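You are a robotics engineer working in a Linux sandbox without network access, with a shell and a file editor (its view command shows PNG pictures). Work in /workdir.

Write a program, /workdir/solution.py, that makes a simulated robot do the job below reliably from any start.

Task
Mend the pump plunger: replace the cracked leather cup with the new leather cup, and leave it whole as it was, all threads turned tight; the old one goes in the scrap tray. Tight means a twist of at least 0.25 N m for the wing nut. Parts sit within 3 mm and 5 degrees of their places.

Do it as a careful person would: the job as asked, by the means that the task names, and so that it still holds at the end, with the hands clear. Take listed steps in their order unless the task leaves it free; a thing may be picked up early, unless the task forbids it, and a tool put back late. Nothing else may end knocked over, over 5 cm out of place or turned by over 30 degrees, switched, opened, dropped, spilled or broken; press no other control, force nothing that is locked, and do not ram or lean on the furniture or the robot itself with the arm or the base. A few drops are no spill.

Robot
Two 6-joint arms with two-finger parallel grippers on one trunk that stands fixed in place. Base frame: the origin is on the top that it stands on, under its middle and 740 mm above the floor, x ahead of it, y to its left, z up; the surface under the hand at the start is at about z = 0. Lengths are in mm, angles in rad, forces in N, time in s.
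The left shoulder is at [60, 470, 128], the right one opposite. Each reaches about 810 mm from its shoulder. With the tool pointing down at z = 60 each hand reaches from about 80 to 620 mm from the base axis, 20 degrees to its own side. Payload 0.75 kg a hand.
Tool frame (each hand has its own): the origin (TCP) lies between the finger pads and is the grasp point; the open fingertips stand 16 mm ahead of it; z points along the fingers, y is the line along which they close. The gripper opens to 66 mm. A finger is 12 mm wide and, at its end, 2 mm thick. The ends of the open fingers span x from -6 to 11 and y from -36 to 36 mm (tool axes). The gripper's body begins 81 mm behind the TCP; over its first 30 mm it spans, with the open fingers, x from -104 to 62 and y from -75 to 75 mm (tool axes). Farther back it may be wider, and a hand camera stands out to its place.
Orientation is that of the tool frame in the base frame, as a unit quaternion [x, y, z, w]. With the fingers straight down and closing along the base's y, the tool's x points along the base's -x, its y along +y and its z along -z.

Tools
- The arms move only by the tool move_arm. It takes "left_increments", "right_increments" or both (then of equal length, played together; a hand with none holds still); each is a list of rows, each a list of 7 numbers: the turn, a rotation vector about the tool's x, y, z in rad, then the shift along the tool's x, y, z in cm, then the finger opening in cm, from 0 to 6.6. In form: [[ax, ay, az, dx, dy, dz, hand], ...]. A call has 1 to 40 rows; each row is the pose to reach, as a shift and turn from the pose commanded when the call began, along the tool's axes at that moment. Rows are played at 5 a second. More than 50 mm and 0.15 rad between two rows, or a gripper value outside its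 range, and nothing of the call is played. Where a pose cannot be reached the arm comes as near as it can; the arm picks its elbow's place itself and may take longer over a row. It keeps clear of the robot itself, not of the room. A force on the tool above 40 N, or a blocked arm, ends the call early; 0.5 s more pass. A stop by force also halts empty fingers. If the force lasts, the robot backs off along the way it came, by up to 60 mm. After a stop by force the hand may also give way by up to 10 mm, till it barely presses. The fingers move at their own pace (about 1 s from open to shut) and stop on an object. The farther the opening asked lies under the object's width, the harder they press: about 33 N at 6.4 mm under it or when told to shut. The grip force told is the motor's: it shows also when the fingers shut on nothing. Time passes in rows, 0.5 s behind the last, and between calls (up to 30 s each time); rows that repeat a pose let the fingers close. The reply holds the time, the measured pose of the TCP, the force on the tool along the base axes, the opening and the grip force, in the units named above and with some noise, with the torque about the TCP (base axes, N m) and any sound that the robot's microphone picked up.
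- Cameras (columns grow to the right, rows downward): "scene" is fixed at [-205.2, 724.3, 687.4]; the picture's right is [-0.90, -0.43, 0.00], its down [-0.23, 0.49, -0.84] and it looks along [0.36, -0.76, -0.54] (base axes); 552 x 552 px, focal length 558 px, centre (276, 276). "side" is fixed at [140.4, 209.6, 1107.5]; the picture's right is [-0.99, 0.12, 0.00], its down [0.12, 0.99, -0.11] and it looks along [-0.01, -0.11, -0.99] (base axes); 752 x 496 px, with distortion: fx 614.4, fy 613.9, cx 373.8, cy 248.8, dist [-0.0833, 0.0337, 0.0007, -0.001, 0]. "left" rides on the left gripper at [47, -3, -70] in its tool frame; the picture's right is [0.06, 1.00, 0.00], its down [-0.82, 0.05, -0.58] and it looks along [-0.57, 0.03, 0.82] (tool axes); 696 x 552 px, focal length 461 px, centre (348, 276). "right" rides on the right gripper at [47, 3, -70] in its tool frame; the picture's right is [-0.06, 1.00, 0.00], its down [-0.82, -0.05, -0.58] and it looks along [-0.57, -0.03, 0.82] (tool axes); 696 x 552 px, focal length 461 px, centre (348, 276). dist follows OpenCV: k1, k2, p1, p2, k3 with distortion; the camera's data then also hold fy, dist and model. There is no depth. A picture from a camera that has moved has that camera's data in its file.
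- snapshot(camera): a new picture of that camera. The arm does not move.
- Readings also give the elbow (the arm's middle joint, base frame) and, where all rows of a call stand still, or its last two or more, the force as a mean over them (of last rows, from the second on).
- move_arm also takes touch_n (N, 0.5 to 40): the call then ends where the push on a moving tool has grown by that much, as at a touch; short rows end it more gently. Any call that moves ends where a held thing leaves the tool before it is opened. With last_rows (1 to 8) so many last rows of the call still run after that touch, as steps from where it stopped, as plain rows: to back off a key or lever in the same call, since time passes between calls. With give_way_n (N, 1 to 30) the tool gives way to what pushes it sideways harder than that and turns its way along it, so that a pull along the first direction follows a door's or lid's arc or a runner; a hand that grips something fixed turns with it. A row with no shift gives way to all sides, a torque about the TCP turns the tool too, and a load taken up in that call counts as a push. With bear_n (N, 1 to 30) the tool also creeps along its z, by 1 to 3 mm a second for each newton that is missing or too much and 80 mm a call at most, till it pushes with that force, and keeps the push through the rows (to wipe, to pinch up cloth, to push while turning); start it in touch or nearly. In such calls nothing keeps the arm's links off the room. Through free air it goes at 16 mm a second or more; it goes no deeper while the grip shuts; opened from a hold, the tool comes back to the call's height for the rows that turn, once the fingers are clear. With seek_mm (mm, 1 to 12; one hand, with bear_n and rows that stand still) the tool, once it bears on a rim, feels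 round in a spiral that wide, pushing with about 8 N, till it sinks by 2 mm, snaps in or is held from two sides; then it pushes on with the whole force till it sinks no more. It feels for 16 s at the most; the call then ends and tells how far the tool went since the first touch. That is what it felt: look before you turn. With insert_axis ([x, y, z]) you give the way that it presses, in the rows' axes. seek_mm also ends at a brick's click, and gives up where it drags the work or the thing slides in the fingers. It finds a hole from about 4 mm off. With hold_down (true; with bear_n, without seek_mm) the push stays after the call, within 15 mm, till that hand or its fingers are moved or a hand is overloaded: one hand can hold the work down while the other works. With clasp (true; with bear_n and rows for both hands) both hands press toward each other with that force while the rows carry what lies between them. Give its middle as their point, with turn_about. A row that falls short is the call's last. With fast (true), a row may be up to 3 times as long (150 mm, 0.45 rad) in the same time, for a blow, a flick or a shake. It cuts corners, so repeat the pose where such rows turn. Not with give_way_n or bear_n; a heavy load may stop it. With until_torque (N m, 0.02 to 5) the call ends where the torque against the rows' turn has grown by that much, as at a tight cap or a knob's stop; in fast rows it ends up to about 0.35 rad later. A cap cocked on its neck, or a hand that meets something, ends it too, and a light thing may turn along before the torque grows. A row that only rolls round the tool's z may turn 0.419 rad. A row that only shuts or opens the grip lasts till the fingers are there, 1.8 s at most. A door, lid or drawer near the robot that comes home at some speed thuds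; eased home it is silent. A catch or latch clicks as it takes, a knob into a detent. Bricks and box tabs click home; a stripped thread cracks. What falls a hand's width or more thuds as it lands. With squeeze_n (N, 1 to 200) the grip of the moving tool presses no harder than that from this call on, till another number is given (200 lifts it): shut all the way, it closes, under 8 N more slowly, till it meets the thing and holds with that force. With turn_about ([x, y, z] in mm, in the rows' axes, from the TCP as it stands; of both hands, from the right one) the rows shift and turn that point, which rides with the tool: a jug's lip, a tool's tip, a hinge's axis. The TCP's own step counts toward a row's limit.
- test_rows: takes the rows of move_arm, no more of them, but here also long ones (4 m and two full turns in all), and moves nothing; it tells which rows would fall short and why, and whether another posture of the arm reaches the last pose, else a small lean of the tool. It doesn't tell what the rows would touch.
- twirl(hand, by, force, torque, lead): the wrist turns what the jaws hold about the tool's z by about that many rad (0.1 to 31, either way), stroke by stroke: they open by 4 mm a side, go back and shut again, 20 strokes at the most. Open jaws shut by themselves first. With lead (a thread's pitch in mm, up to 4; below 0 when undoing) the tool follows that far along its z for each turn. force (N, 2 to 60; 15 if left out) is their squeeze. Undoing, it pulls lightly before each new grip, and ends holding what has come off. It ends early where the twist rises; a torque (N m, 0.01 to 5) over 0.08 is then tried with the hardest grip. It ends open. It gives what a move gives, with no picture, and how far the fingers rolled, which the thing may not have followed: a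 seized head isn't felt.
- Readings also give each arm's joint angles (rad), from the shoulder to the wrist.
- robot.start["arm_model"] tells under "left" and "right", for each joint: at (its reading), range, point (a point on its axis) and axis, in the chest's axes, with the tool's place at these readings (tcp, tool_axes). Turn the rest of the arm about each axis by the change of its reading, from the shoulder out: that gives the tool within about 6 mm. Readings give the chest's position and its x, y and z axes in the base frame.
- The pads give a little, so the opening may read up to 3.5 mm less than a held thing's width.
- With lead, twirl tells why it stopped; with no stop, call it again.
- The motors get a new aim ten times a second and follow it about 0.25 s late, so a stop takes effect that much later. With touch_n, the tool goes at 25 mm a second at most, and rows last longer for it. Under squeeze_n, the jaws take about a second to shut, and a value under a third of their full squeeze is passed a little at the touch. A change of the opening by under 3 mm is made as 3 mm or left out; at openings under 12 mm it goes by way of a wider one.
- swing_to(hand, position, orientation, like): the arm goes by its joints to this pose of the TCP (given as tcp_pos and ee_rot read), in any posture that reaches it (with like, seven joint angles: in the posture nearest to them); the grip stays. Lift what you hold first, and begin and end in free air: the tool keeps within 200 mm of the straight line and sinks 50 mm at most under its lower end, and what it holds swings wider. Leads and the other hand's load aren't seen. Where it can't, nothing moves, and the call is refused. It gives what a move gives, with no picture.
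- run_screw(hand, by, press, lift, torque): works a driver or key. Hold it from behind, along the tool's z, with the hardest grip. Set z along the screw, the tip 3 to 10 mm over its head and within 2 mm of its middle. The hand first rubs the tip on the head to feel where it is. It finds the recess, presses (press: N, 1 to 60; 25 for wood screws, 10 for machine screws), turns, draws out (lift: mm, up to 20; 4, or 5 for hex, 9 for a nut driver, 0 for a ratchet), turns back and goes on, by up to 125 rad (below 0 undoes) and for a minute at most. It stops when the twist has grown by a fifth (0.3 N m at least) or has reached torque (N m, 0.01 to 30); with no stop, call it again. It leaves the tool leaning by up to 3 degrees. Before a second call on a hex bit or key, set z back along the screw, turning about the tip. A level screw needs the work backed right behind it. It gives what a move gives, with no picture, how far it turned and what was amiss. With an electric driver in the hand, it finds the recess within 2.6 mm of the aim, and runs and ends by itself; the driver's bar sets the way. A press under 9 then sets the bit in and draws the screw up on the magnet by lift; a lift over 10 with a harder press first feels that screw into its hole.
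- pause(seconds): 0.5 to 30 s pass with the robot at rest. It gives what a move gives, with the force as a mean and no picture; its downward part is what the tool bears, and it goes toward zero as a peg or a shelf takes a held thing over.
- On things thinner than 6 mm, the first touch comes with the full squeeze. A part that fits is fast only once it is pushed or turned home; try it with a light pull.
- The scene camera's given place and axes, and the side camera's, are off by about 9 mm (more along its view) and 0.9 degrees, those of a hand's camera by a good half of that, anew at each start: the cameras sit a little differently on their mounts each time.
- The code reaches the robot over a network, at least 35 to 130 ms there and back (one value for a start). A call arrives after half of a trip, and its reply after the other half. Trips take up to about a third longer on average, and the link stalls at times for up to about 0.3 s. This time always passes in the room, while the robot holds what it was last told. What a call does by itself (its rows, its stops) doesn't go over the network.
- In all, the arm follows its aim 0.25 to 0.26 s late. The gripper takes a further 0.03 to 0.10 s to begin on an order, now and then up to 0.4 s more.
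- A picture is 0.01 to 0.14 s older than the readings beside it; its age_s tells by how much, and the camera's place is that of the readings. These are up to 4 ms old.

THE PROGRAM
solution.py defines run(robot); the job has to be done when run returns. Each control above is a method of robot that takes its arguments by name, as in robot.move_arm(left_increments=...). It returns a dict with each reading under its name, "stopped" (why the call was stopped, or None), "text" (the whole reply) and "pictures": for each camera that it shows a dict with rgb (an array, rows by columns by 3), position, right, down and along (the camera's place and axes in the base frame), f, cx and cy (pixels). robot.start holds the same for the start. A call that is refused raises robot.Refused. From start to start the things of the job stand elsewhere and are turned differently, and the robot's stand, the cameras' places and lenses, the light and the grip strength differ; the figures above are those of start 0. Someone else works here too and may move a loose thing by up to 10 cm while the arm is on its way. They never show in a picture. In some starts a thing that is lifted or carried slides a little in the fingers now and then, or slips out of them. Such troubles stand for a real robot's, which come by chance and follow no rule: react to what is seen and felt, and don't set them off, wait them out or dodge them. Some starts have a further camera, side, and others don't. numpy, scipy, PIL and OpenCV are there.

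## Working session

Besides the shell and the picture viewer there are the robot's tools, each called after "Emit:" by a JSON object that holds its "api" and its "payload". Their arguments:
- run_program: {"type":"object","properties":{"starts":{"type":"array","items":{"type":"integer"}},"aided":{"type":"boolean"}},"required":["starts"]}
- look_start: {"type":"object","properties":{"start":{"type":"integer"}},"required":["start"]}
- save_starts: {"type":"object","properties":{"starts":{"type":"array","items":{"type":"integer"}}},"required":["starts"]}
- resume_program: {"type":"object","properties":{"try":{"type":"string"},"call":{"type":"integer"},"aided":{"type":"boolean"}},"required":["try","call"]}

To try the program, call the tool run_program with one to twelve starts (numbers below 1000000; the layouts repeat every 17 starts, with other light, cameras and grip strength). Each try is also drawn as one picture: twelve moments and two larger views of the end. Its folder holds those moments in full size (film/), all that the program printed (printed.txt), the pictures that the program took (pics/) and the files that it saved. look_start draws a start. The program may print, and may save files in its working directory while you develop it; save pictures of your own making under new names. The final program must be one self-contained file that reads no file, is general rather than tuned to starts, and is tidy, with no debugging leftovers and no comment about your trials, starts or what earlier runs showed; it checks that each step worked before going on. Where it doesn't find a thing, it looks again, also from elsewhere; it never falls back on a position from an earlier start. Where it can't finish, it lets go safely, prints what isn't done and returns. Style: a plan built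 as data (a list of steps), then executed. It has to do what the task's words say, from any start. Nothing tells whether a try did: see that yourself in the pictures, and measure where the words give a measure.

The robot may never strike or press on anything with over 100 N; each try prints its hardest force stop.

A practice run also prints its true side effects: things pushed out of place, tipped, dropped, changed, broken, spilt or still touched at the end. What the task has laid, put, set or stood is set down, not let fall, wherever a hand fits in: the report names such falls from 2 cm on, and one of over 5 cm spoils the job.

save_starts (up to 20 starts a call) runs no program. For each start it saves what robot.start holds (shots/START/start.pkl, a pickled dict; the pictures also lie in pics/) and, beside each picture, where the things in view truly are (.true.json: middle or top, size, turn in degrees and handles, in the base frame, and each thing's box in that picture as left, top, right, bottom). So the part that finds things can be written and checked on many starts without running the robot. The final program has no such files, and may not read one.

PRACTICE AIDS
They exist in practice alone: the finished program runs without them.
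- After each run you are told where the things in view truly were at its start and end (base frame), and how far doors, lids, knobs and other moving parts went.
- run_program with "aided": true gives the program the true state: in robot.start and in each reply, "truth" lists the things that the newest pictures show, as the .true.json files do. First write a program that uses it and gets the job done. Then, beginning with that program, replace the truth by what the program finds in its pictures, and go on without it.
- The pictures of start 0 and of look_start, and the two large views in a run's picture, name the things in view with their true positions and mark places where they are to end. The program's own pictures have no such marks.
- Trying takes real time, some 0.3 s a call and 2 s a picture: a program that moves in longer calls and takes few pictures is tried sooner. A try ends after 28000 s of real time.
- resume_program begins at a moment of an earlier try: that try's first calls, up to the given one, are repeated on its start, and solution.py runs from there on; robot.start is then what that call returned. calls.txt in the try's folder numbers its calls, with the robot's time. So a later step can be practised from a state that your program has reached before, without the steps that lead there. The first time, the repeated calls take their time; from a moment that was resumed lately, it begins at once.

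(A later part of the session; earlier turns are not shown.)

View /workdir/v/m.png

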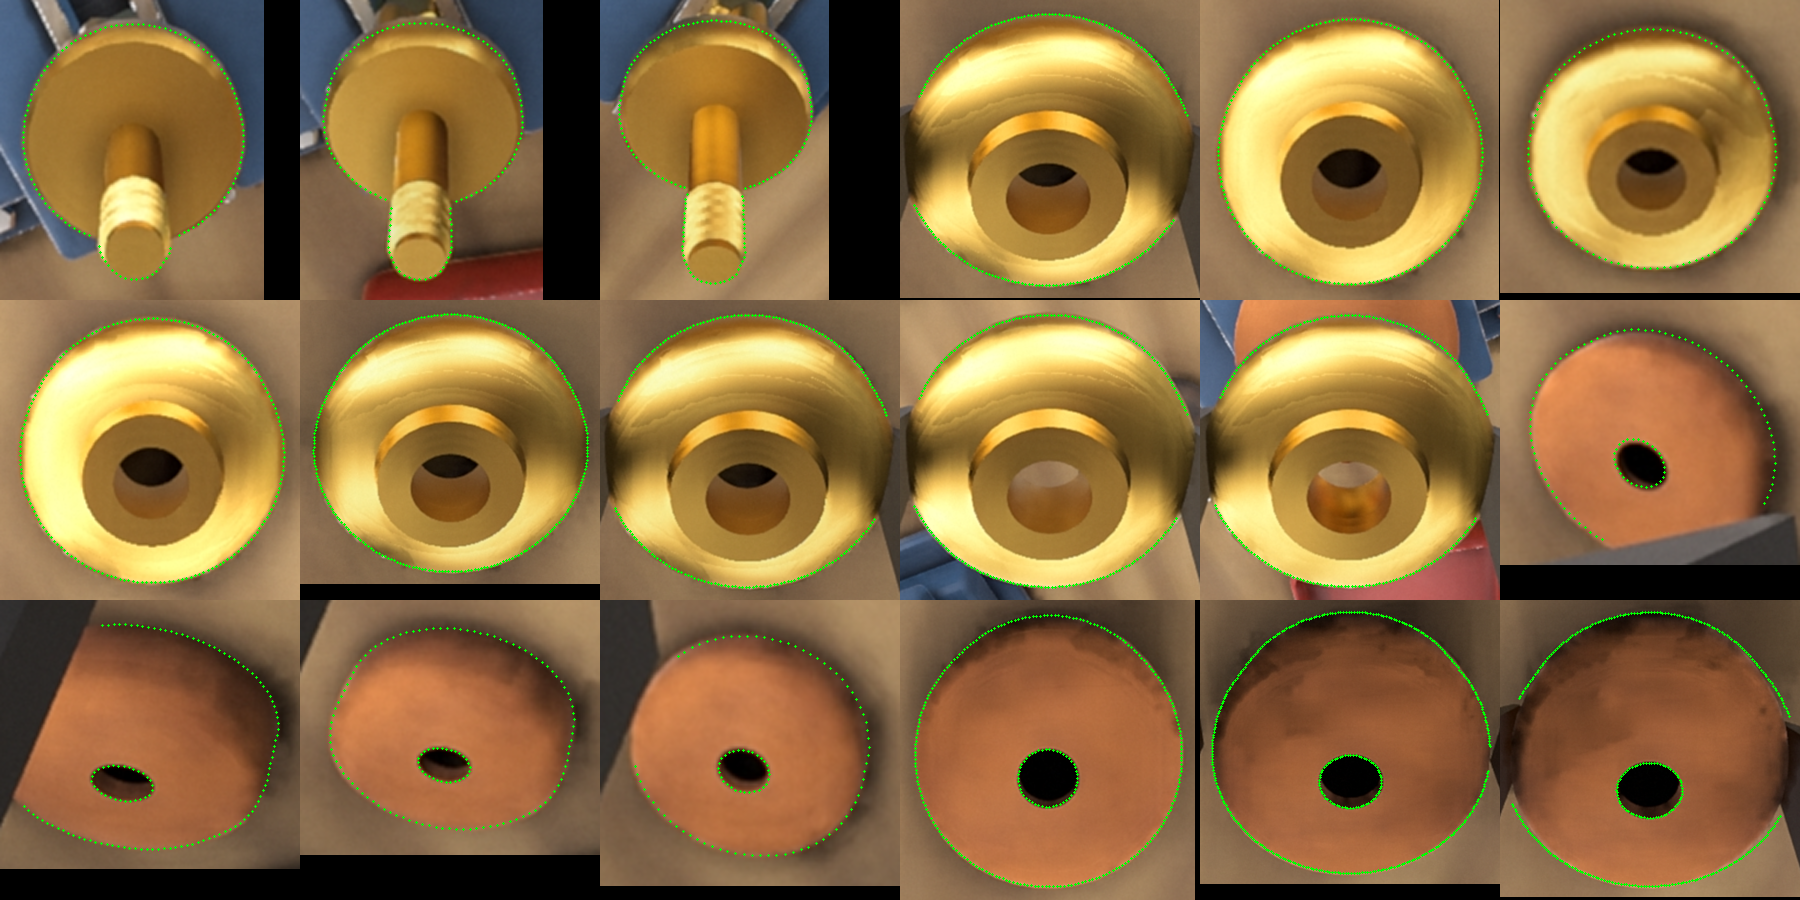

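```bash
cd /workdir && ls -la . src dev runs && cat src/a_head.py src/b_shapes.py
```

```text
.:
total 76
drwxr-xr-x 10 agent agent  4096 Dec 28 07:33 .
drwxr-xr-x 22 root  root   4096 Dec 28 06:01 ..
drwxr-xr-x  2 agent agent  4096 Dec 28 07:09 dev
drwxr-xr-x  3 agent agent  4096 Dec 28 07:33 old
drwxr-xr-x  2 agent agent  4096 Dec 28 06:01 pics
drwxr-xr-x 17 agent agent  4096 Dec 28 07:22 runs
drwxr-xr-x 19 agent agent  4096 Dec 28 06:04 shots
-rw-r--r--  1 agent agent 36572 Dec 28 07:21 solution.py
drwxr-xr-x  2 agent agent  4096 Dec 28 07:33 src
drwxr-xr-x  3 agent agent  4096 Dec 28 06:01 start0
drwxr-xr-x  2 agent agent  4096 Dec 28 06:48 v

dev:
total 452
drwxr-xr-x  2 agent agent   4096 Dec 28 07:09 .
drwxr-xr-x 10 agent agent   4096 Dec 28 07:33 ..
-rw-r--r--  1 agent agent   5965 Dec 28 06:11 ba.py
-rw-r--r--  1 agent agent   1893 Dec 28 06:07 base.py
-rw-r--r--  1 agent agent   2901 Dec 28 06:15 base2.py
-rw-r--r--  1 agent agent   1734 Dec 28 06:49 devlog.py
-rw-r--r--  1 agent agent   1165 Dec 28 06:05 e1.py
-rw-r--r--  1 agent agent   1251 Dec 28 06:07 e2.py
-rw-r--r--  1 agent agent   1123 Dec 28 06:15 e3.py
-rw-r--r--  1 agent agent   1969 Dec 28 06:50 e4.py
-rw-r--r--  1 agent agent   1093 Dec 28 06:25 e5.py
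-rw-r--r--  1 agent agent   4911 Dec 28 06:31 e6.py
-rw-r--r--  1 agent agent   2873 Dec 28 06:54 e7.py
-rw-r--r--  1 agent agent   4300 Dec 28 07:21 e8.py
-rw-r--r--  1 agent agent   3702 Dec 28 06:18 fing.py
-rw-r--r--  1 agent agent  10126 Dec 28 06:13 fit1.pkl
-rw-r--r--  1 agent agent   3198 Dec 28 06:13 fit1.py
-rw-r--r--  1 agent agent 320428 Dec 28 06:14 fit2.pkl
-rw-r--r--  1 agent agent   2127 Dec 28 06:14 fit2.py
-rw-r--r--  1 agent agent   1690 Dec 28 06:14 fit3.py
-rw-r--r--  1 agent agent    815 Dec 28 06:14 kin.py
-rwxr-xr-x  1 agent agent    134 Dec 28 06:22 mk.sh
-rw-r--r--  1 agent agent    856 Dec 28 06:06 mont.py
-rw-r--r--  1 agent agent   1595 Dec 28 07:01 off.py
-rw-r--r--  1 agent agent   1227 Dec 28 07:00 pm.py
-rw-r--r--  1 agent agent     48 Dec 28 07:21 rp.py
-rw-r--r--  1 agent agent   4276 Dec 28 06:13 trk.py
-rw-r--r--  1 agent agent    576 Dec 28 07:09 vw.py
-rw-r--r--  1 agent agent    852 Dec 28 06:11 zoom.py

runs:
total 68
drwxr-xr-x 17 agent agent 4096 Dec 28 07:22 .
drwxr-xr-x 10 agent agent 4096 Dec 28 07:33 ..
drwxr-xr-x  4 agent agent 4096 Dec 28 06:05 002_start0
drwxr-xr-x  4 agent agent 4096 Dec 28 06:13 003_start0
drwxr-xr-x  4 agent agent 4096 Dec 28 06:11 003_start8
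drwxr-xr-x  4 agent agent 4096 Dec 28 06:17 004_start0
drwxr-xr-x  4 agent agent 4096 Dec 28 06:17 004_start8
drwxr-xr-x  4 agent agent 4096 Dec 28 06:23 005_start0
drwxr-xr-x  4 agent agent 4096 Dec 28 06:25 006_start0
drwxr-xr-x  4 agent agent 4096 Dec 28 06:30 007_start0
drwxr-xr-x  4 agent agent 4096 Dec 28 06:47 008_start0
drwxr-xr-x  4 agent agent 4096 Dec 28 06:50 009_start0
drwxr-xr-x  4 agent agent 4096 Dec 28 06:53 010_start0
drwxr-xr-x  4 agent agent 4096 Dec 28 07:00 011_start0
drwxr-xr-x  4 agent agent 4096 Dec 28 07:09 012_start0
drwxr-xr-x  4 agent agent 4096 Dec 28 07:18 013_start0
drwxr-xr-x  4 agent agent 4096 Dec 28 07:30 014_start0

src:
total 48
drwxr-xr-x  2 agent agent  4096 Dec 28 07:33 .
drwxr-xr-x 10 agent agent  4096 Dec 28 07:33 ..
-rw-r--r--  1 agent agent  1902 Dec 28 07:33 a_head.py
-rw-r--r--  1 agent agent  3565 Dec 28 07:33 b_shapes.py
-rw-r--r--  1 agent agent 12892 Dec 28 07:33 c_view.py
-rw-r--r--  1 agent agent 14028 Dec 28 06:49 d_arm.py
"""Mend the pump plunger: swap the cracked leather cup for the new one.

Lengths are in mm, angles in rad. A pose is a pair (R, p) in the base frame.
"""
from collections import namedtuple
from functools import cached_property

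import cv2
import numpy as np
from scipy import ndimage
from scipy.spatial.transform import Rotation

DEG = np.pi / 180
UP = np.array([0.0, 0.0, 1.0])


class Trouble(Exception):
    """A step did not work."""


# ---------------------------------------------------------------- geometry

def turn(vector):
    return cv2.Rodrigues(np.array(vector, float))[0]


def turn_of(R):
    return Rotation.from_matrix(R).as_rotvec()


def wrap(angle, period=2 * np.pi):
    return (angle + period / 2) % period - period / 2


def heading(angle):
    return np.array([np.cos(angle), np.sin(angle), 0.0])


def bearing(vector):
    return np.arctan2(vector[1], vector[0])


def apart(a, b):
    """Distance in the plan view."""
    return np.hypot(a[0] - b[0], a[1] - b[1])


def at_height(point, z):
    return np.array([point[0], point[1], z], float)


def downward(yaw):
    """Tool axes with the fingers down and the hand camera toward yaw."""
    return np.column_stack([heading(yaw), heading(yaw - np.pi / 2), -UP])


def robust_fit(residuals, start, sigma, centre=None, scale=1.0, rounds=4):
    """Gauss-Newton with Cauchy weights and a normal prior of spread sigma."""
    x = np.array(start, float)
    sigma = np.asarray(sigma, float)
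    centre = x.copy() if centre is None else centre
    for _ in range(rounds):
        r, weight = residuals(x)
        J = np.column_stack([(residuals(x + step * 1e-4)[0] - r) * 1e4 for step in np.diag(sigma)])
        w = weight / (1 + (r / scale) ** 2)
        step = np.linalg.solve(J.T @ (J * w[:, None]) + np.eye(len(x)),
                               J.T @ (w * r) + (x - centre) / sigma)
        x -= step * sigma
    return x


# ---------------------------------------------------------------- shapes
# A shape is a list of convex solids (points, colour), lowest first. The colour
# names the picture signal that rises into the solid; None only hides others.

def rounded_box(x, y, z, radius):
    bounds = np.array([x, y, z], float)
    ways = [heading(a * DEG) * np.cos(b * DEG) + UP * np.sin(b * DEG)
            for b in (0, 30, 60) for a in (0, 30, 60, 90)] + [UP]
    corner = np.diff(bounds).ravel() / 2 - radius + radius * np.array(ways)
    signs = [(a, b, c) for a in (-1, 1) for b in (-1, 1) for c in (-1, 1)]
    return np.concatenate([bounds.mean(1) + corner * sign for sign in signs])


def lathe(*profile, stretch=(0, 0)):
    """Rings of (radius, z); stretched, they become rectangles with round corners."""
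    ring = np.array([heading(a) for a in np.arange(2.5, 360, 5) * DEG])
    return np.concatenate([ring * radius + np.sign(ring) * [*stretch, 0] + UP * z for radius, z in profile])


def wing(side):
    outline = [(8, 1), (18.7, 6.3), (26.9, 17.2), (26.9, 21.5), (21.1, 26.5), (17.5, 23.8), (8, 14.5)]
    return np.array([(side * r, y, z) for r, z in outline for y in (-2.25, 2.25)], float)


def placed(shape, R, p):
    return [(points @ R.T + p, colour) for points, colour in shape]


def hiding(shape):
    return [(points, None) for points, _ in shape]


def fingers(opening):
    """Both fingers in the tool frame, as the hand camera sees their outline."""
    corners = np.array([(16.5, 20.3, -26.2), (8.3, 0.27, 16.5), (-1.5, -0.21, 15.3), (-22.7, 5.87, -41.3)])
    return [(corners + [0, opening / 2, 0]) * [1, side, 1] for side in (-1, 1)]


NUT, COLLAR, PLATE, OLD_CUP, NEW_CUP, TRAY = (
    "wing nut", "collar", "follower plate", "cracked cup", "new cup", "scrap tray")

# A loose thing: its shape, its colour, the radius and height of the patch by which it
# is spotted, its radius and height as an obstacle, its seat on the rod, the grip force.
Kind = namedtuple("Kind", "shape colour patch bulk seat squeeze")
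CUP = lathe((29, 0), (29, 11.9), (25.1, 18))
KINDS = {
    NUT: Kind([(lathe((11.9, 0), (10, 15.2)), "dark"), (wing(1), "dark"), (wing(-1), "dark")],
              "dark", (11, 10), (27, 27), 150.0, 200),
    COLLAR: Kind([(lathe((12.55, 12)), "steel"), (lathe((6.5, 12)), "dull")],
                 "steel", (13, 11), (13, 12), 138.0, 25),
    PLATE: Kind([(lathe((23.9, 1.2), (23.9, 7.9), (22.8, 9.8)), "brass"), (lathe((12.5, 10), (12.5, 16)), None)],
                "brass", (24, 9), (24, 16), 122.0, 25),
    OLD_CUP: Kind([(CUP, "dark")], "worn", (29, 13), (29, 18), 104.0, 12),
    NEW_CUP: Kind([(CUP, "orange")], "orange", (29, 13), (29, 18), 104.0, 12),
    TRAY: Kind([(lathe((9, 0), (11.5, 28), stretch=(62, 48.2)), "red")], "red", (72, 18), (90, 28), None, None),
}

# The vise in its own frame: the plunger rod at the origin, x toward the handle.
VISE = [(rounded_box((-75.8, 86.1), (-50.9, 50.9), (0, 10.9), 4.8), "blue"),
        (rounded_box((-60.5, 75.6), (-28.4, 28.4), (5, 42), 5.6), "blue"),
        (rounded_box((13.9, 40.6), (-40.3, 40.3), (41, 73.7), 4.7), "blue"),
        (rounded_box((-40.3, -13.9), (-40.3, 40.3), (41, 73.7), 4.7), "blue"),
        (rounded_box((-14, 14), (-42, 42), (50, 75), 1), None),
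        (rounded_box((75, 110), (-8, 8), (20, 38), 1), None),
        (rounded_box((92, 108), (-62, 62), (24, 34), 1), None),
        (lathe((24, 100), (24, 119)), None)]
STUD_TOP = 163.9
THREAD_TOP = 160.4
PITCH = 1.75
STUD = [(lathe((6, 146), (6, THREAD_TOP)), None), (lathe((5.1, STUD_TOP)), "brass")]
```

```bash
cd /workdir && cat src/c_view.py
```

```text
# ---------------------------------------------------------------- pictures

class Lens:
    def __init__(self, picture):
        self.focus = np.array([picture["f"], picture.get("fy") or picture["f"]], float)
        self.centre = np.array([picture["cx"], picture["cy"]], float) - 0.5
        self.dist = picture.get("dist")

    def bend(self, xy):
        if self.dist is None:
            return xy
        k1, k2, p1, p2, k3 = self.dist
        x, y = xy[..., 0], xy[..., 1]
        rr = np.minimum(x * x + y * y, 1.0)
        gain = 1 + rr * (k1 + rr * (k2 + rr * k3))
        return np.stack([x * gain + 2 * p1 * x * y + p2 * (rr + 2 * x * x),
                         y * gain + 2 * p2 * x * y + p1 * (rr + 2 * y * y)], -1)

    def project(self, pose, points):
        local = (points - pose[1]) @ pose[0]
        return self.centre + self.focus * self.bend(local[..., :2] / np.maximum(local[..., 2:], 5))

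    def rays(self, pixels):
        bent = xy = (np.asarray(pixels, float) - self.centre) / self.focus
        for _ in range(0 if self.dist is None else 5):
            xy = xy + bent - self.bend(xy)
        return np.concatenate([xy, np.ones_like(xy[..., :1])], -1)


class Edges:
    """Outline points of a model, each with the edge pixel found for it."""

    def __init__(self, points, pixels, normals, solid, sought):
        self.points, self.pixels, self.normals = points, pixels, normals
        self.solid, self.sought = solid, sought
        self.weights = np.full(len(points), 60 / max(len(points), 15))

    def gaps(self, lens, pose, points=None):
        points = self.points if points is None else points
        return ((lens.project(pose, points) - self.pixels) * self.normals).sum(1)


class Fit(namedtuple("Fit", "R p share")):
    """A thing's pose, and the share of its outline that the picture bears out."""

    @property
    def yaw(self):
        return bearing(self.R[:, 0])

    @property
    def tilt(self):
        return np.arccos(min(self.R[2, 2], 1.0))


def square_grid(centre, reach, cell):
    span = np.arange(-reach, reach + cell, cell)
    return np.dstack(np.meshgrid(centre[0] + span, centre[1] + span, indexing="ij"))


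def peaks(score, grid, near, reach, spacing, least):
    """Up to three (score, place) maxima within reach of a place."""
    score = score * (np.linalg.norm(grid - near[:2], axis=2) < reach)
    found = []
    while len(found) < 3 and score.max() > least:
        around = np.linalg.norm(grid - grid[np.unravel_index(score.argmax(), score.shape)], axis=2) < spacing
        found.append((score.max(), np.r_[grid[around & (score > 0.93 * score.max())].mean(0), 0]))
        score = score * ~around
    return found


class View:
    """A picture and the best known pose of its camera."""

    def __init__(self, picture):
        self.rgb = np.asarray(picture["rgb"])
        self.lens = Lens(picture)
        axes = np.column_stack([picture["right"], picture["down"], picture["along"]])
        self.pose = Rotation.from_matrix(axes).as_matrix(), np.array(picture["position"], float)
        self.size = np.array(self.rgb.shape[1::-1])
        self.hidden = np.zeros(self.rgb.shape[:2], bool)

    def project(self, points):
        return self.lens.project(self.pose, np.asarray(points, float))

    def on_level(self, pixels, z):
        """Where the rays through these pixels meet the level z."""
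        R, p = self.pose
        rays = self.lens.rays(pixels) @ R.T
        return p + rays * (z - p[2]) / np.minimum(rays[..., 2:], -1e-3)

    def sample(self, image, pixels, outside=0.0):
        return ndimage.map_coordinates(image, [pixels[..., 1], pixels[..., 0]], order=1, cval=outside)

    def shows(self, pixels, border=4):
        inside = ((pixels > border) & (pixels < self.size - 1 - border)).all(-1)
        spots = np.where(inside[..., None], pixels, 0).astype(int)
        return inside & ~self.hidden[spots[..., 1], spots[..., 0]]

    @cached_property
    def signals(self):
        """Images that rise steeply into things of each colour."""
        r, g, b = cv2.split(self.rgb.astype(np.float32))
        total = r + g + b + 30
        maps = {"blue": 4 * np.clip((b - r) / total, -0.2, 0.05), "brass": (r + g - 2 * b) / 200,
                "dark": -np.log(total), "orange": 6 * (r - g) / total, "red": 4 * (r + b - 2 * g) / total,
                "steel": b / 120, "dull": -b / 120}
        return {name: cv2.GaussianBlur(m, (0, 0), 0.7) for name, m in maps.items()}

    @cached_property
    def colours(self):
        """Masks of each colour, judged against the wood of the table under this light."""
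        r, g, b = cv2.split(cv2.GaussianBlur(self.rgb.astype(np.float32), (0, 0), 1) + 4)
        red, yellow, light = np.log(r / g), np.log(g / b), np.log(r + g + b)
        warm = (red > 0.05) & (red < 0.38) & (yellow > 0.19) & (yellow < 0.55) & (light > 5)
        wood = [np.median(m[warm]) for m in (red, yellow, light)] if warm.sum() > 2000 else (0.2, 0.32, 5.7)
        red, yellow, light = red - wood[0], yellow - wood[1], light - wood[2]
        masks = {"wood": (abs(red) < 0.07) & (abs(yellow) < 0.12) & (light > -0.8),
                 "orange": (abs(red - 0.29) < 0.12) & (abs(yellow - 0.17) < 0.15),
                 "red": (red > 0.25) & (yellow < 0.02),
                 "blue": (red + yellow < -0.88) & (red < -0.35),
                 "brass": (yellow > 0.2) & (abs(red) < 0.17),
                 "dark": (light < -0.4) & (red < -0.12),
                 "worn": (light < -0.1) & (abs(red + 0.07) < 0.12) & (abs(yellow + 0.27) < 0.13),
                 "steel": (light > 0.15) & (yellow < -0.17)}
        masks["ground"] = masks["wood"] | masks["red"]
        return {name: mask.astype(np.float32) for name, mask in masks.items()}

    def share(self, colour, grid, z, inner, outer):
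        """For each point of a square grid, the seen share of a ring round it that has this colour."""
        cell = grid[1, 0, 0] - grid[0, 0, 0]
        pixels = self.project(np.dstack([grid, np.full(grid.shape[:2], z)]))
        seen = self.shows(pixels, 0).astype(np.float32)
        span = np.arange(-(outer // cell), outer // cell + 1) * cell
        radii = np.hypot(*np.meshgrid(span, span))
        ring = ((radii >= inner) & (radii <= outer)).astype(np.float32)
        have, seen = (cv2.filter2D(m, -1, ring / ring.sum(), borderType=cv2.BORDER_CONSTANT)
                      for m in (self.sample(self.colours[colour], pixels) * seen, seen))
        return have / np.maximum(seen, 0.6)

    def outline(self, shape, gap=5.0):
        """Visible points of each solid's outline: (solid, points, pixels, normals)."""
        hulls = []
        for points, _ in shape:
            pixels = self.project(points)
            order = cv2.convexHull(pixels.astype(np.float32), returnPoints=False).ravel()
            corners = pixels[order]
            sides = np.roll(corners, -1, 0) - corners
            lengths = np.maximum(np.linalg.norm(sides, axis=1), 1e-9)
            hulls.append((order, corners, sides, lengths, sides[:, ::-1] * [1, -1] / lengths[:, None]))
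        for i, ((points, colour), (order, corners, sides, lengths, normals)) in enumerate(zip(shape, hulls)):
            if colour is None or not 10 < lengths.sum() < 6000:
                continue
            ends = np.r_[0, np.cumsum(lengths)]
            along = np.linspace(0, ends[-1], max(30, int(ends[-1] / gap)), endpoint=False)
            k = np.searchsorted(ends, along, "right") - 1
            part = ((along - ends[k]) / lengths[k])[:, None]
            a, b = points[order[k]], points[np.roll(order, -1)[k]]
            depth_a, depth_b = [(end - self.pose[1]) @ self.pose[0][:, 2:] for end in (a, b)]
            spots = a + (b - a) * part * depth_a / (part * depth_a + (1 - part) * depth_b)
            pixels = self.project(spots)
            seen = self.shows(pixels)
            for j, (_, others, _, _, outward) in enumerate(hulls):
                if j > i or (j < i and shape[j][1] == colour):
                    seen &= (pixels @ outward.T - (others * outward).sum(1)).max(1) > 3
            yield i, spots[seen], pixels[seen], normals[k][seen]

    def nearest_edge(self, colour, pixels, normals, reach):
        """Where the colour's signal falls most steeply along each normal."""
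        steps = np.arange(-reach - 1, reach + 1.01, 0.5)
        line = np.clip(pixels[:, None] + normals[:, None] * steps[:, None], 0, self.size - 1)
        values = self.sample(self.signals[colour], line)
        fall, steps = values[:, :-2] - values[:, 2:], steps[1:-1]
        best = np.clip(np.argmax(fall * np.exp(-0.5 * (steps / reach) ** 2), 1), 1, len(steps) - 2)
        a, b, c = (fall[np.arange(len(best)), best + k] for k in (-1, 0, 1))
        shift = steps[best] + 0.5 * np.clip(0.5 * (a - c) / np.minimum(a - 2 * b + c, -1e-6), -1, 1)
        return pixels + normals * shift[:, None], b > 0.04

    def edges(self, shape, reach):
        found, sought = [(np.zeros((0, 3)), np.zeros((0, 2)), np.zeros((0, 2)), np.zeros(0, int))], 0
        for i, points, pixels, normals in self.outline(shape):
            sought += len(points)
            if len(points):
                pixels, good = self.nearest_edge(shape[i][1], pixels, normals, reach)
                found.append((points[good], pixels[good], normals[good], np.full(good.sum(), i)))
        return Edges(*map(np.concatenate, zip(*found)), sought)

    def contrast(self, shape, width):
        """A quick measure of how well the shape's outline parts its colour from the rest."""
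        total = 0.0
        for i, _, pixels, normals in self.outline(shape, 8.0):
            inside, outside = (self.sample(self.signals[shape[i][1]], np.clip(pixels + w * normals, 0, self.size - 1))
                               for w in (-width, width))
            total += np.clip(inside - outside, -0.4, 0.4).sum()
        return total

    def align(self, shape, R, p, sigma, reach):
        """Lay the shape on the picture from this pose on; sigma bounds the shift and the turn."""
        def pose(x):
            return turn(x[3:]) @ R, p + x[:3]

        def gaps(x):
            R_now, p_now = pose(x)
            return edges.gaps(self.lens, self.pose, points @ R_now.T + p_now), edges.weights

        x = np.zeros(6)
        for reach in np.geomspace(max(reach, 4), 3, 4):
            edges = self.edges(placed(shape, *pose(x)), reach)
            if len(edges.points) < 12:
                return Fit(R, p, 0.0)
            points = (edges.points - pose(x)[1]) @ pose(x)[0]
            x = robust_fit(gaps, x, np.maximum(sigma, 1e-4), np.zeros(6), max(reach / 4, 0.6), 3)
        tolerance = max(1.2, 0.4 * self.scale(p))
        return Fit(*pose(x), np.sum(abs(gaps(x)[0]) < tolerance) / max(edges.sought, 30))

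    def scale(self, point):
        """Pixels to a millimetre at this point."""
        return self.lens.focus[0] / max((point - self.pose[1]) @ self.pose[0][:, 2], 40)

    def match(self, shape, guesses, sigma, slack, keep=3):
        """The best fit from the most promising of these (position, yaw) guesses, each within slack mm."""
        reach = min(slack * self.scale(guesses[0][0]), 30)
        poses = [(turn(UP * yaw), p) for p, yaw in guesses]
        if len(poses) > keep:
            poses.sort(key=lambda pose: -self.contrast(placed(shape, *pose), max(reach / 2, 2)))
        return max((self.align(shape, *pose, sigma, reach) for pose in poses[:keep]), key=lambda fit: fit.share)

    def spot_vise(self, near, reach):
        """(score, place) where brass stands over blue."""
        grid = square_grid(near, reach + 70, 5)
        score = self.share("blue", grid, 40, 0, 65) * self.share("brass", grid, 128, 0, 24)
        return peaks(score, grid, near, reach, 100, 0.02)

    def spot(self, name, near, reach, level=0.0):
        """(score, place) of patches of this thing's colour and size with bare ground around."""
        kind = KINDS[name]
        radius, height = kind.patch
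        grid = square_grid(near, reach + radius + 30, radius / 6)
        score = (self.share(kind.colour, grid, level + height, 0, radius)
                 * self.share("ground", grid, level, 1.25 * radius + 6, 1.25 * radius + 20))
        return peaks(score, grid, near, reach, 2 * radius, 0.15)

    def find(self, name, near, reach, level=0.0):
        """The fit of this thing standing upright within reach of a place, or None."""
        yaws = np.arange(0, np.pi, 15 * DEG) if name in (NUT, TRAY) else [0.0]
        slack = KINDS[name].patch[0] / 4 + 1
        sigma = [2 * slack, 2 * slack, 1, 0, 0, 0.2 if len(yaws) > 1 else 0]
        fits = [self.match(KINDS[name].shape, [(place + UP * level, yaw) for yaw in yaws], sigma, slack)
                for _, place in self.spot(name, near, reach, level)]
        return max((fit for fit in fits if fit.share > 0.5), key=lambda fit: fit.share, default=None)
```

```bash
cd /workdir && cat src/d_arm.py
```

```text
# ---------------------------------------------------------------- an arm

JOINTS = [0, 1, 3, 4, 5, 6]
# Spread of an arm's unknown errors: joint offsets, sag of shoulder and elbow
# per N m, turn and shift of the camera's mount, shift of the whole arm.
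ERROR_SPREAD = np.r_[np.array([1, 1, 1, 2.5, 2.5, 2.5, 0.12, 0.12, 0.35, 0.35, 0.35]) * DEG, 4, 4, 4, 1, 1, 1]
FRICTION = np.array([0.15, 0.65, 0.45, 0.25, 0.25, 0.1]) * DEG


class Arm:
    """One arm. Its poses are true ones: readings corrected by what its camera has seen."""

    def __init__(self, robot, side):
        self.robot, self.side = robot, side
        start = robot.start
        model = start["arm_model"][side]
        chest = np.array(start["chest position"], float)
        self.zero = np.array(model["at"])[JOINTS]
        self.limits = np.array(model["range"])[JOINTS]
        self.points = np.array(model["point"])[JOINTS] + chest
        self.axes = np.array(model["axis"])[JOINTS]
        self.axes /= np.linalg.norm(self.axes, axis=1)[:, None]
        self.tool = Rotation.from_matrix(np.transpose(model["tool_axes"])).as_matrix(), model["tcp"] + chest
        self.shoulder = self.points[1]
        self.sense = -np.sign(self.axes[5] @ self.tool[0][:, 2])
        self.errors = np.zeros(len(ERROR_SPREAD))
        sign = 1 if side == "left" else -1
        axes = [[0.06 * sign, 0.9982, 0], [-0.8167, 0.0492 * sign, -0.575], [-0.574, 0.0345 * sign, 0.8182]]
        self.mount = Rotation.from_matrix(np.transpose(axes)).as_matrix(), np.array([47.2, -2.87 * sign, -70.2])
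        self.read(start)
        self.aim = self.q.copy()
        self.grip = self.opening
        self.lag = np.column_stack([np.zeros(6), FRICTION])
        self.lag_doubt = np.array([np.diag([0.4 * DEG, 0.4 * f]) ** 2 for f in FRICTION])
        self.camera_offsets = []
        self.sightings = []
        self.finger_edges = []

    # -- kinematics

    def chain(self, q):
        R, shift, points, axes = np.eye(3), np.zeros(3), [], []
        for axis, point, angle in zip(self.axes, self.points, q - self.zero):
            points.append(R @ point + shift)
            axes.append(R @ axis)
            step = turn(axis * angle)
            shift = R @ (point - step @ point) + shift
            R = R @ step
        return R @ self.tool[0], R @ self.tool[1] + shift, np.array(points), np.array(axes)

    def jacobian(self, q):
        R, p, points, axes = self.chain(q)
        return R, p, np.vstack([axes.T, np.cross(axes, p - points).T])

    def joints_for(self, R, p, q):
        """Joint angles near q that give this pose by the arm's own model, or None."""
        q = q.copy()
        for _ in range(40):
            R_now, p_now, J = self.jacobian(q)
            step = np.linalg.lstsq(J, np.r_[turn_of(R @ R_now.T), p - p_now], rcond=None)[0]
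            q += step * min(1, 0.3 / max(abs(step).max(), 1e-9))
            if abs(step).max() < 1e-6:
                return q if np.all((q > self.limits[:, 0]) & (q < self.limits[:, 1])) else None
        return None

    def bent(self, q, errors):
        """How far each joint truly stands from its reading."""
        _, _, points, axes = self.chain(q)
        levers = [np.cross(points[4] - points[j], -UP) @ axes[j] for j in (1, 2)]
        loads = np.array(levers) * [0.015, 0.014] - [6.0, 4.3] * np.sign(levers)
        return errors[:6] + np.r_[0, errors[6:8] * loads, 0, 0, 0]

    def tool_pose(self, q, errors):
        R, p = self.chain(q + self.bent(q, errors))[:2]
        return R, p + errors[14:17]

    def camera_mount(self, errors):
        return turn(errors[8:11]) @ self.mount[0], self.mount[1] + errors[11:14]

    def camera_pose(self, q, errors):
        R, p = self.tool_pose(q, errors)
        R_mount, p_mount = self.camera_mount(errors)
        return R @ R_mount, p + R @ p_mount

    def readings_for(self, R, p, near):
        """The joint readings at which the tool truly has this pose, or None."""
        q = self.joints_for(R, p - self.errors[14:17], near)
        return None if q is None else q - self.bent(q, self.errors)

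    @property
    def pose(self):
        return self.tool_pose(self.q, self.errors)

    @property
    def position(self):
        return self.pose[1]

    @property
    def yaw(self):
        return bearing(self.pose[0][:, 0])

    # -- readings

    def read(self, reply):
        self.reply = reply
        self.opening = reply[self.side + "_opening"]
        self.squeeze = reply[self.side + "_grasp_force"]
        self.force = np.array(reply[self.side + "_ft_force"], float)
        self.moment = np.array(reply[self.side + "_moment"], float)
        self.read_pose = (Rotation.from_quat(reply[self.side + "_ee_rot"]).as_matrix(),
                          np.array(reply[self.side + "_tcp_pos"], float))
        q = np.array(reply[self.side + "_joint angles"])[JOINTS]
        R, p, J = self.jacobian(q)
        noise = np.array([6e-4] * 3 + [0.08] * 3 + [6e-4] * 6)
        gaps = np.r_[turn_of(self.read_pose[0] @ R.T), self.read_pose[1] - p, np.zeros(6)]
        self.q = q + np.linalg.lstsq(np.vstack([J, np.eye(6)]) / noise[:, None], gaps / noise, rcond=None)[0]

    def look(self):
        view = View(self.robot.snapshot(camera=self.side)["pictures"][self.side])
        R = view.pose[0] @ self.mount[0].T
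        p = view.pose[1] - R @ self.mount[1]
        self.camera_offsets.append(p - self.read_pose[1])
        q = self.joints_for(R, p - np.median(self.camera_offsets, 0), self.q)
        self.q = view.q = self.q if q is None else q
        view.opening = self.opening
        if not self.finger_edges and self.opening > 50:
            self.sight_fingers(view)
        self.place_camera(view)
        return view

    def place_camera(self, view):
        view.pose = self.camera_pose(view.q, self.errors)
        view.tool = self.tool_pose(view.q, self.errors)
        mask = np.zeros(view.hidden.shape, np.uint8)
        for corners in fingers(view.opening):
            pixels = view.lens.project(self.camera_mount(self.errors), corners)
            outer, inner = pixels[0] - pixels[1], pixels[3] - pixels[2]
            side = 0 if outer[0] < 0 else view.size[0]
            root = pixels[1] + outer * min(1.0, (pixels[0, 1] - pixels[1, 1]) / outer[1])
            polygon = [(side, min(root[1], 290)), root, pixels[1], pixels[2], pixels[2] + 3 * inner, (side, 2000)]
            cv2.fillPoly(mask, [np.round(polygon).astype(np.int32)], 1)
        view.hidden = cv2.dilate(mask, np.ones((9, 9), np.uint8)) > 0

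    # -- calibration

    def sight_fingers(self, view):
        """Find where the camera sits on the hand from the fingers' outline."""
        points, ways = [], []
        for corners, side in zip(fingers(view.opening), (-1, 1)):
            for a, b, first, last, count in ((1, 0, 0.05, 0.5, 25), (1, 2, 0.2, 0.8, 8), (2, 3, 0.05, 0.8, 25)):
                points += [corners[a] + (corners[b] - corners[a]) * t for t in np.linspace(first, last, count)]
                ways += [(corners[b] - corners[a]) * side * (1 if b == 0 else -1)] * count
        points, ways = np.array(points), np.array(ways)

        def outline(mount):
            pixels = view.lens.project(mount, points)
            along = view.lens.project(mount, points + 0.01 * ways) - pixels
            return pixels, along[:, ::-1] * [1, -1] / np.linalg.norm(along, axis=1)[:, None]

        dark = cv2.GaussianBlur(np.minimum(view.signals["dark"], -5.0), (0, 0), 2)
        pixels, normals = outline(self.mount)
        shifts = np.mgrid[-14:14.1:1, -14:14.1:1, -16:16.1:2].reshape(3, -1).T
        pixels = view.lens.project(self.mount, points[::3] - shifts[:, None])
        contrast = (view.sample(dark, pixels - 6 * normals[::3], -5.5)
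                    - view.sample(dark, pixels + 6 * normals[::3], -5.5))
        errors = self.errors.copy()
        errors[11:14] = shifts[np.clip(contrast, -0.3, 0.3).sum(1).argmax()]
        for reach in (12, 6, 3):
            pixels, normals = outline(self.camera_mount(errors))
            pixels, good = view.nearest_edge("dark", pixels, normals, reach)
            good &= view.shows(pixels)
            edges = Edges(points[good], pixels[good], normals[good], None, len(points))
            errors = robust_fit(lambda e: (edges.gaps(view.lens, self.camera_mount(e)), edges.weights),
                                errors, ERROR_SPREAD, np.zeros(len(errors)), reach / 4)
        if np.sum(abs(edges.gaps(view.lens, self.camera_mount(errors))) < 1) > 0.6 * len(points):
            self.finger_edges.append((view.lens, edges))
            self.errors[8:14] = errors[8:14]

    def calibrate(self, vise):
        """Fit the arm's errors, and the vise's place while that is free, to all sightings."""
        count = len(self.errors)

        def residuals(x):
            errors, R, p = x[:count], turn(UP * x[-1]), np.r_[x[count:-1], 0]
            parts = [(edges.gaps(lens, self.camera_mount(errors)), edges.weights) for lens, edges in self.finger_edges]
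            parts += [(edges.gaps(lens, self.camera_pose(q, errors), edges.points @ R.T + p), edges.weights)
                      for lens, q, edges in self.sightings]
            return tuple(map(np.concatenate, zip(*parts)))

        start = np.r_[self.errors, vise.position[:2], vise.yaw]
        spread = np.r_[ERROR_SPREAD, np.array([40, 40, 0.3]) * (1 if vise.owner is self else 1e-3)]
        centre = np.r_[np.zeros(count), start[count:]]
        for scale in (30, 5, 1):
            start = robust_fit(residuals, start, spread, centre, scale, 2)
        self.errors = start[:count]
        if vise.owner is self:
            vise.position, vise.yaw = np.r_[start[count:-1], 0], start[-1]

    # -- motion

    def play(self, aims, grip=None, **options):
        """One call through these commanded joint angles."""
        self.grip = self.grip if grip is None else grip
        R0, p0 = self.chain(self.aim)[:2]
        rows = []
        for q in aims:
            R, p = self.chain(q)[:2]
            rows.append([float(v) for v in (*turn_of(R0.T @ R), *(R0.T @ (p - p0) / 10), self.grip / 10)])
        reply = self.robot.move_arm(**{self.side + "_increments": rows}, **options)
        self.read(reply)
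        if reply["stopped"] or "bear_n" in options or "give_way_n" in options:
            self.aim = self.q.copy()
            self.lag_doubt[:, 0, 0] += (0.6 * DEG) ** 2
        else:
            self.aim = np.array(aims[-1])
        return reply

    def spin(self, angle, step=0.4, **options):
        """Turn the wrist alone, anticlockwise as seen from above."""
        count = int(np.ceil(abs(angle) / step))
        rows = [[0, 0, -float(angle) * k / count, 0, 0, 0, self.grip / 10] for k in range(1, count + 1)]
        reply = self.robot.move_arm(**{self.side + "_increments": rows}, **options)
        self.read(reply)
        self.aim[5] += self.sense * angle
        if reply["stopped"]:
            self.aim = self.q.copy()
        return reply

    def path(self, waypoints, step):
        """Joint readings along straight lines through these (yaw, position) pairs."""
        path, q = [], self.q
        yaw, p = self.yaw, self.position
        for to_yaw, to_p in waypoints:
            sweep = wrap(to_yaw - yaw)
            for change in sorted((sweep, sweep - 2 * np.pi * np.sign(sweep)), key=abs):
                count = int(max(1, np.ceil(np.linalg.norm(to_p - p) / step), np.ceil(abs(change) / 0.125)))
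                leg = [q]
                for t in np.arange(1, count + 1) / count:
                    if leg[-1] is not None:
                        leg.append(self.readings_for(downward(yaw + change * t), p + (to_p - p) * t, leg[-1]))
                if leg[-1] is not None:
                    break
            else:
                raise Trouble("out of the %s arm's reach: %s" % (self.side, np.round(to_p)))
            path += leg[1:]
            q, yaw, p = leg[-1], to_yaw, to_p
        return path

    def follow(self, path, grip=None, rest=1, free=True, **options):
        """Go through these joint readings, each joint led by the lag that its friction gives it."""
        aims, before, lead = [], self.q, self.aim - self.q
        way = np.zeros(6)
        for q in path:
            moving = abs(q - before) > 0.06 * DEG
            way = np.where(moving, np.sign(q - before), way)
            wanted = self.lag[:, 0] + way * self.lag[:, 1]
            stuck = free & (len(path) == 1) & (way * (lead - wanted) > 0)
            aims.append(q + np.where(stuck, lead, wanted))
            before = np.where(moving, q, before)
        start = self.q
        aims += [aims[-1]] * rest
        for first in range(0, len(aims), 40):
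            reply = self.play(aims[first:first + 40], grip, **options)
            if reply["stopped"]:
                return reply
        if free:
            self.learn_lag(np.where(abs(self.q - start) > 0.15 * DEG, way, 0))
        return reply

    def learn_lag(self, way):
        """Per joint, filter the steady lag and the friction's share of it."""
        for j in np.flatnonzero(way):
            h = np.array([1, way[j]])
            doubt = self.lag_doubt[j] + np.diag([0.06 * DEG, 0.01 * DEG]) ** 2
            gain = doubt @ h / (h @ doubt @ h + (0.15 * DEG) ** 2)
            self.lag[j] += gain * (self.aim[j] - self.q[j] - h @ self.lag[j])
            self.lag[j, 1] = np.clip(self.lag[j, 1], 0.3 * FRICTION[j], 3 * FRICTION[j])
            self.lag_doubt[j] = doubt - np.outer(gain, h @ doubt)

    def move(self, *waypoints, step=30.0, **options):
        return self.follow(self.path(waypoints, step), **options)

    def settle(self, yaw, p, level=0.6, height=1.5, tries=6):
        """Correct the resting pose till it is this near; tells whether it got there."""
        for left in range(tries, -1, -1):
            if apart(self.position, p) < level and abs(self.position[2] - p[2]) < height:
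                return True
            if left:
                self.move((yaw, p), rest=0)
        return False
```

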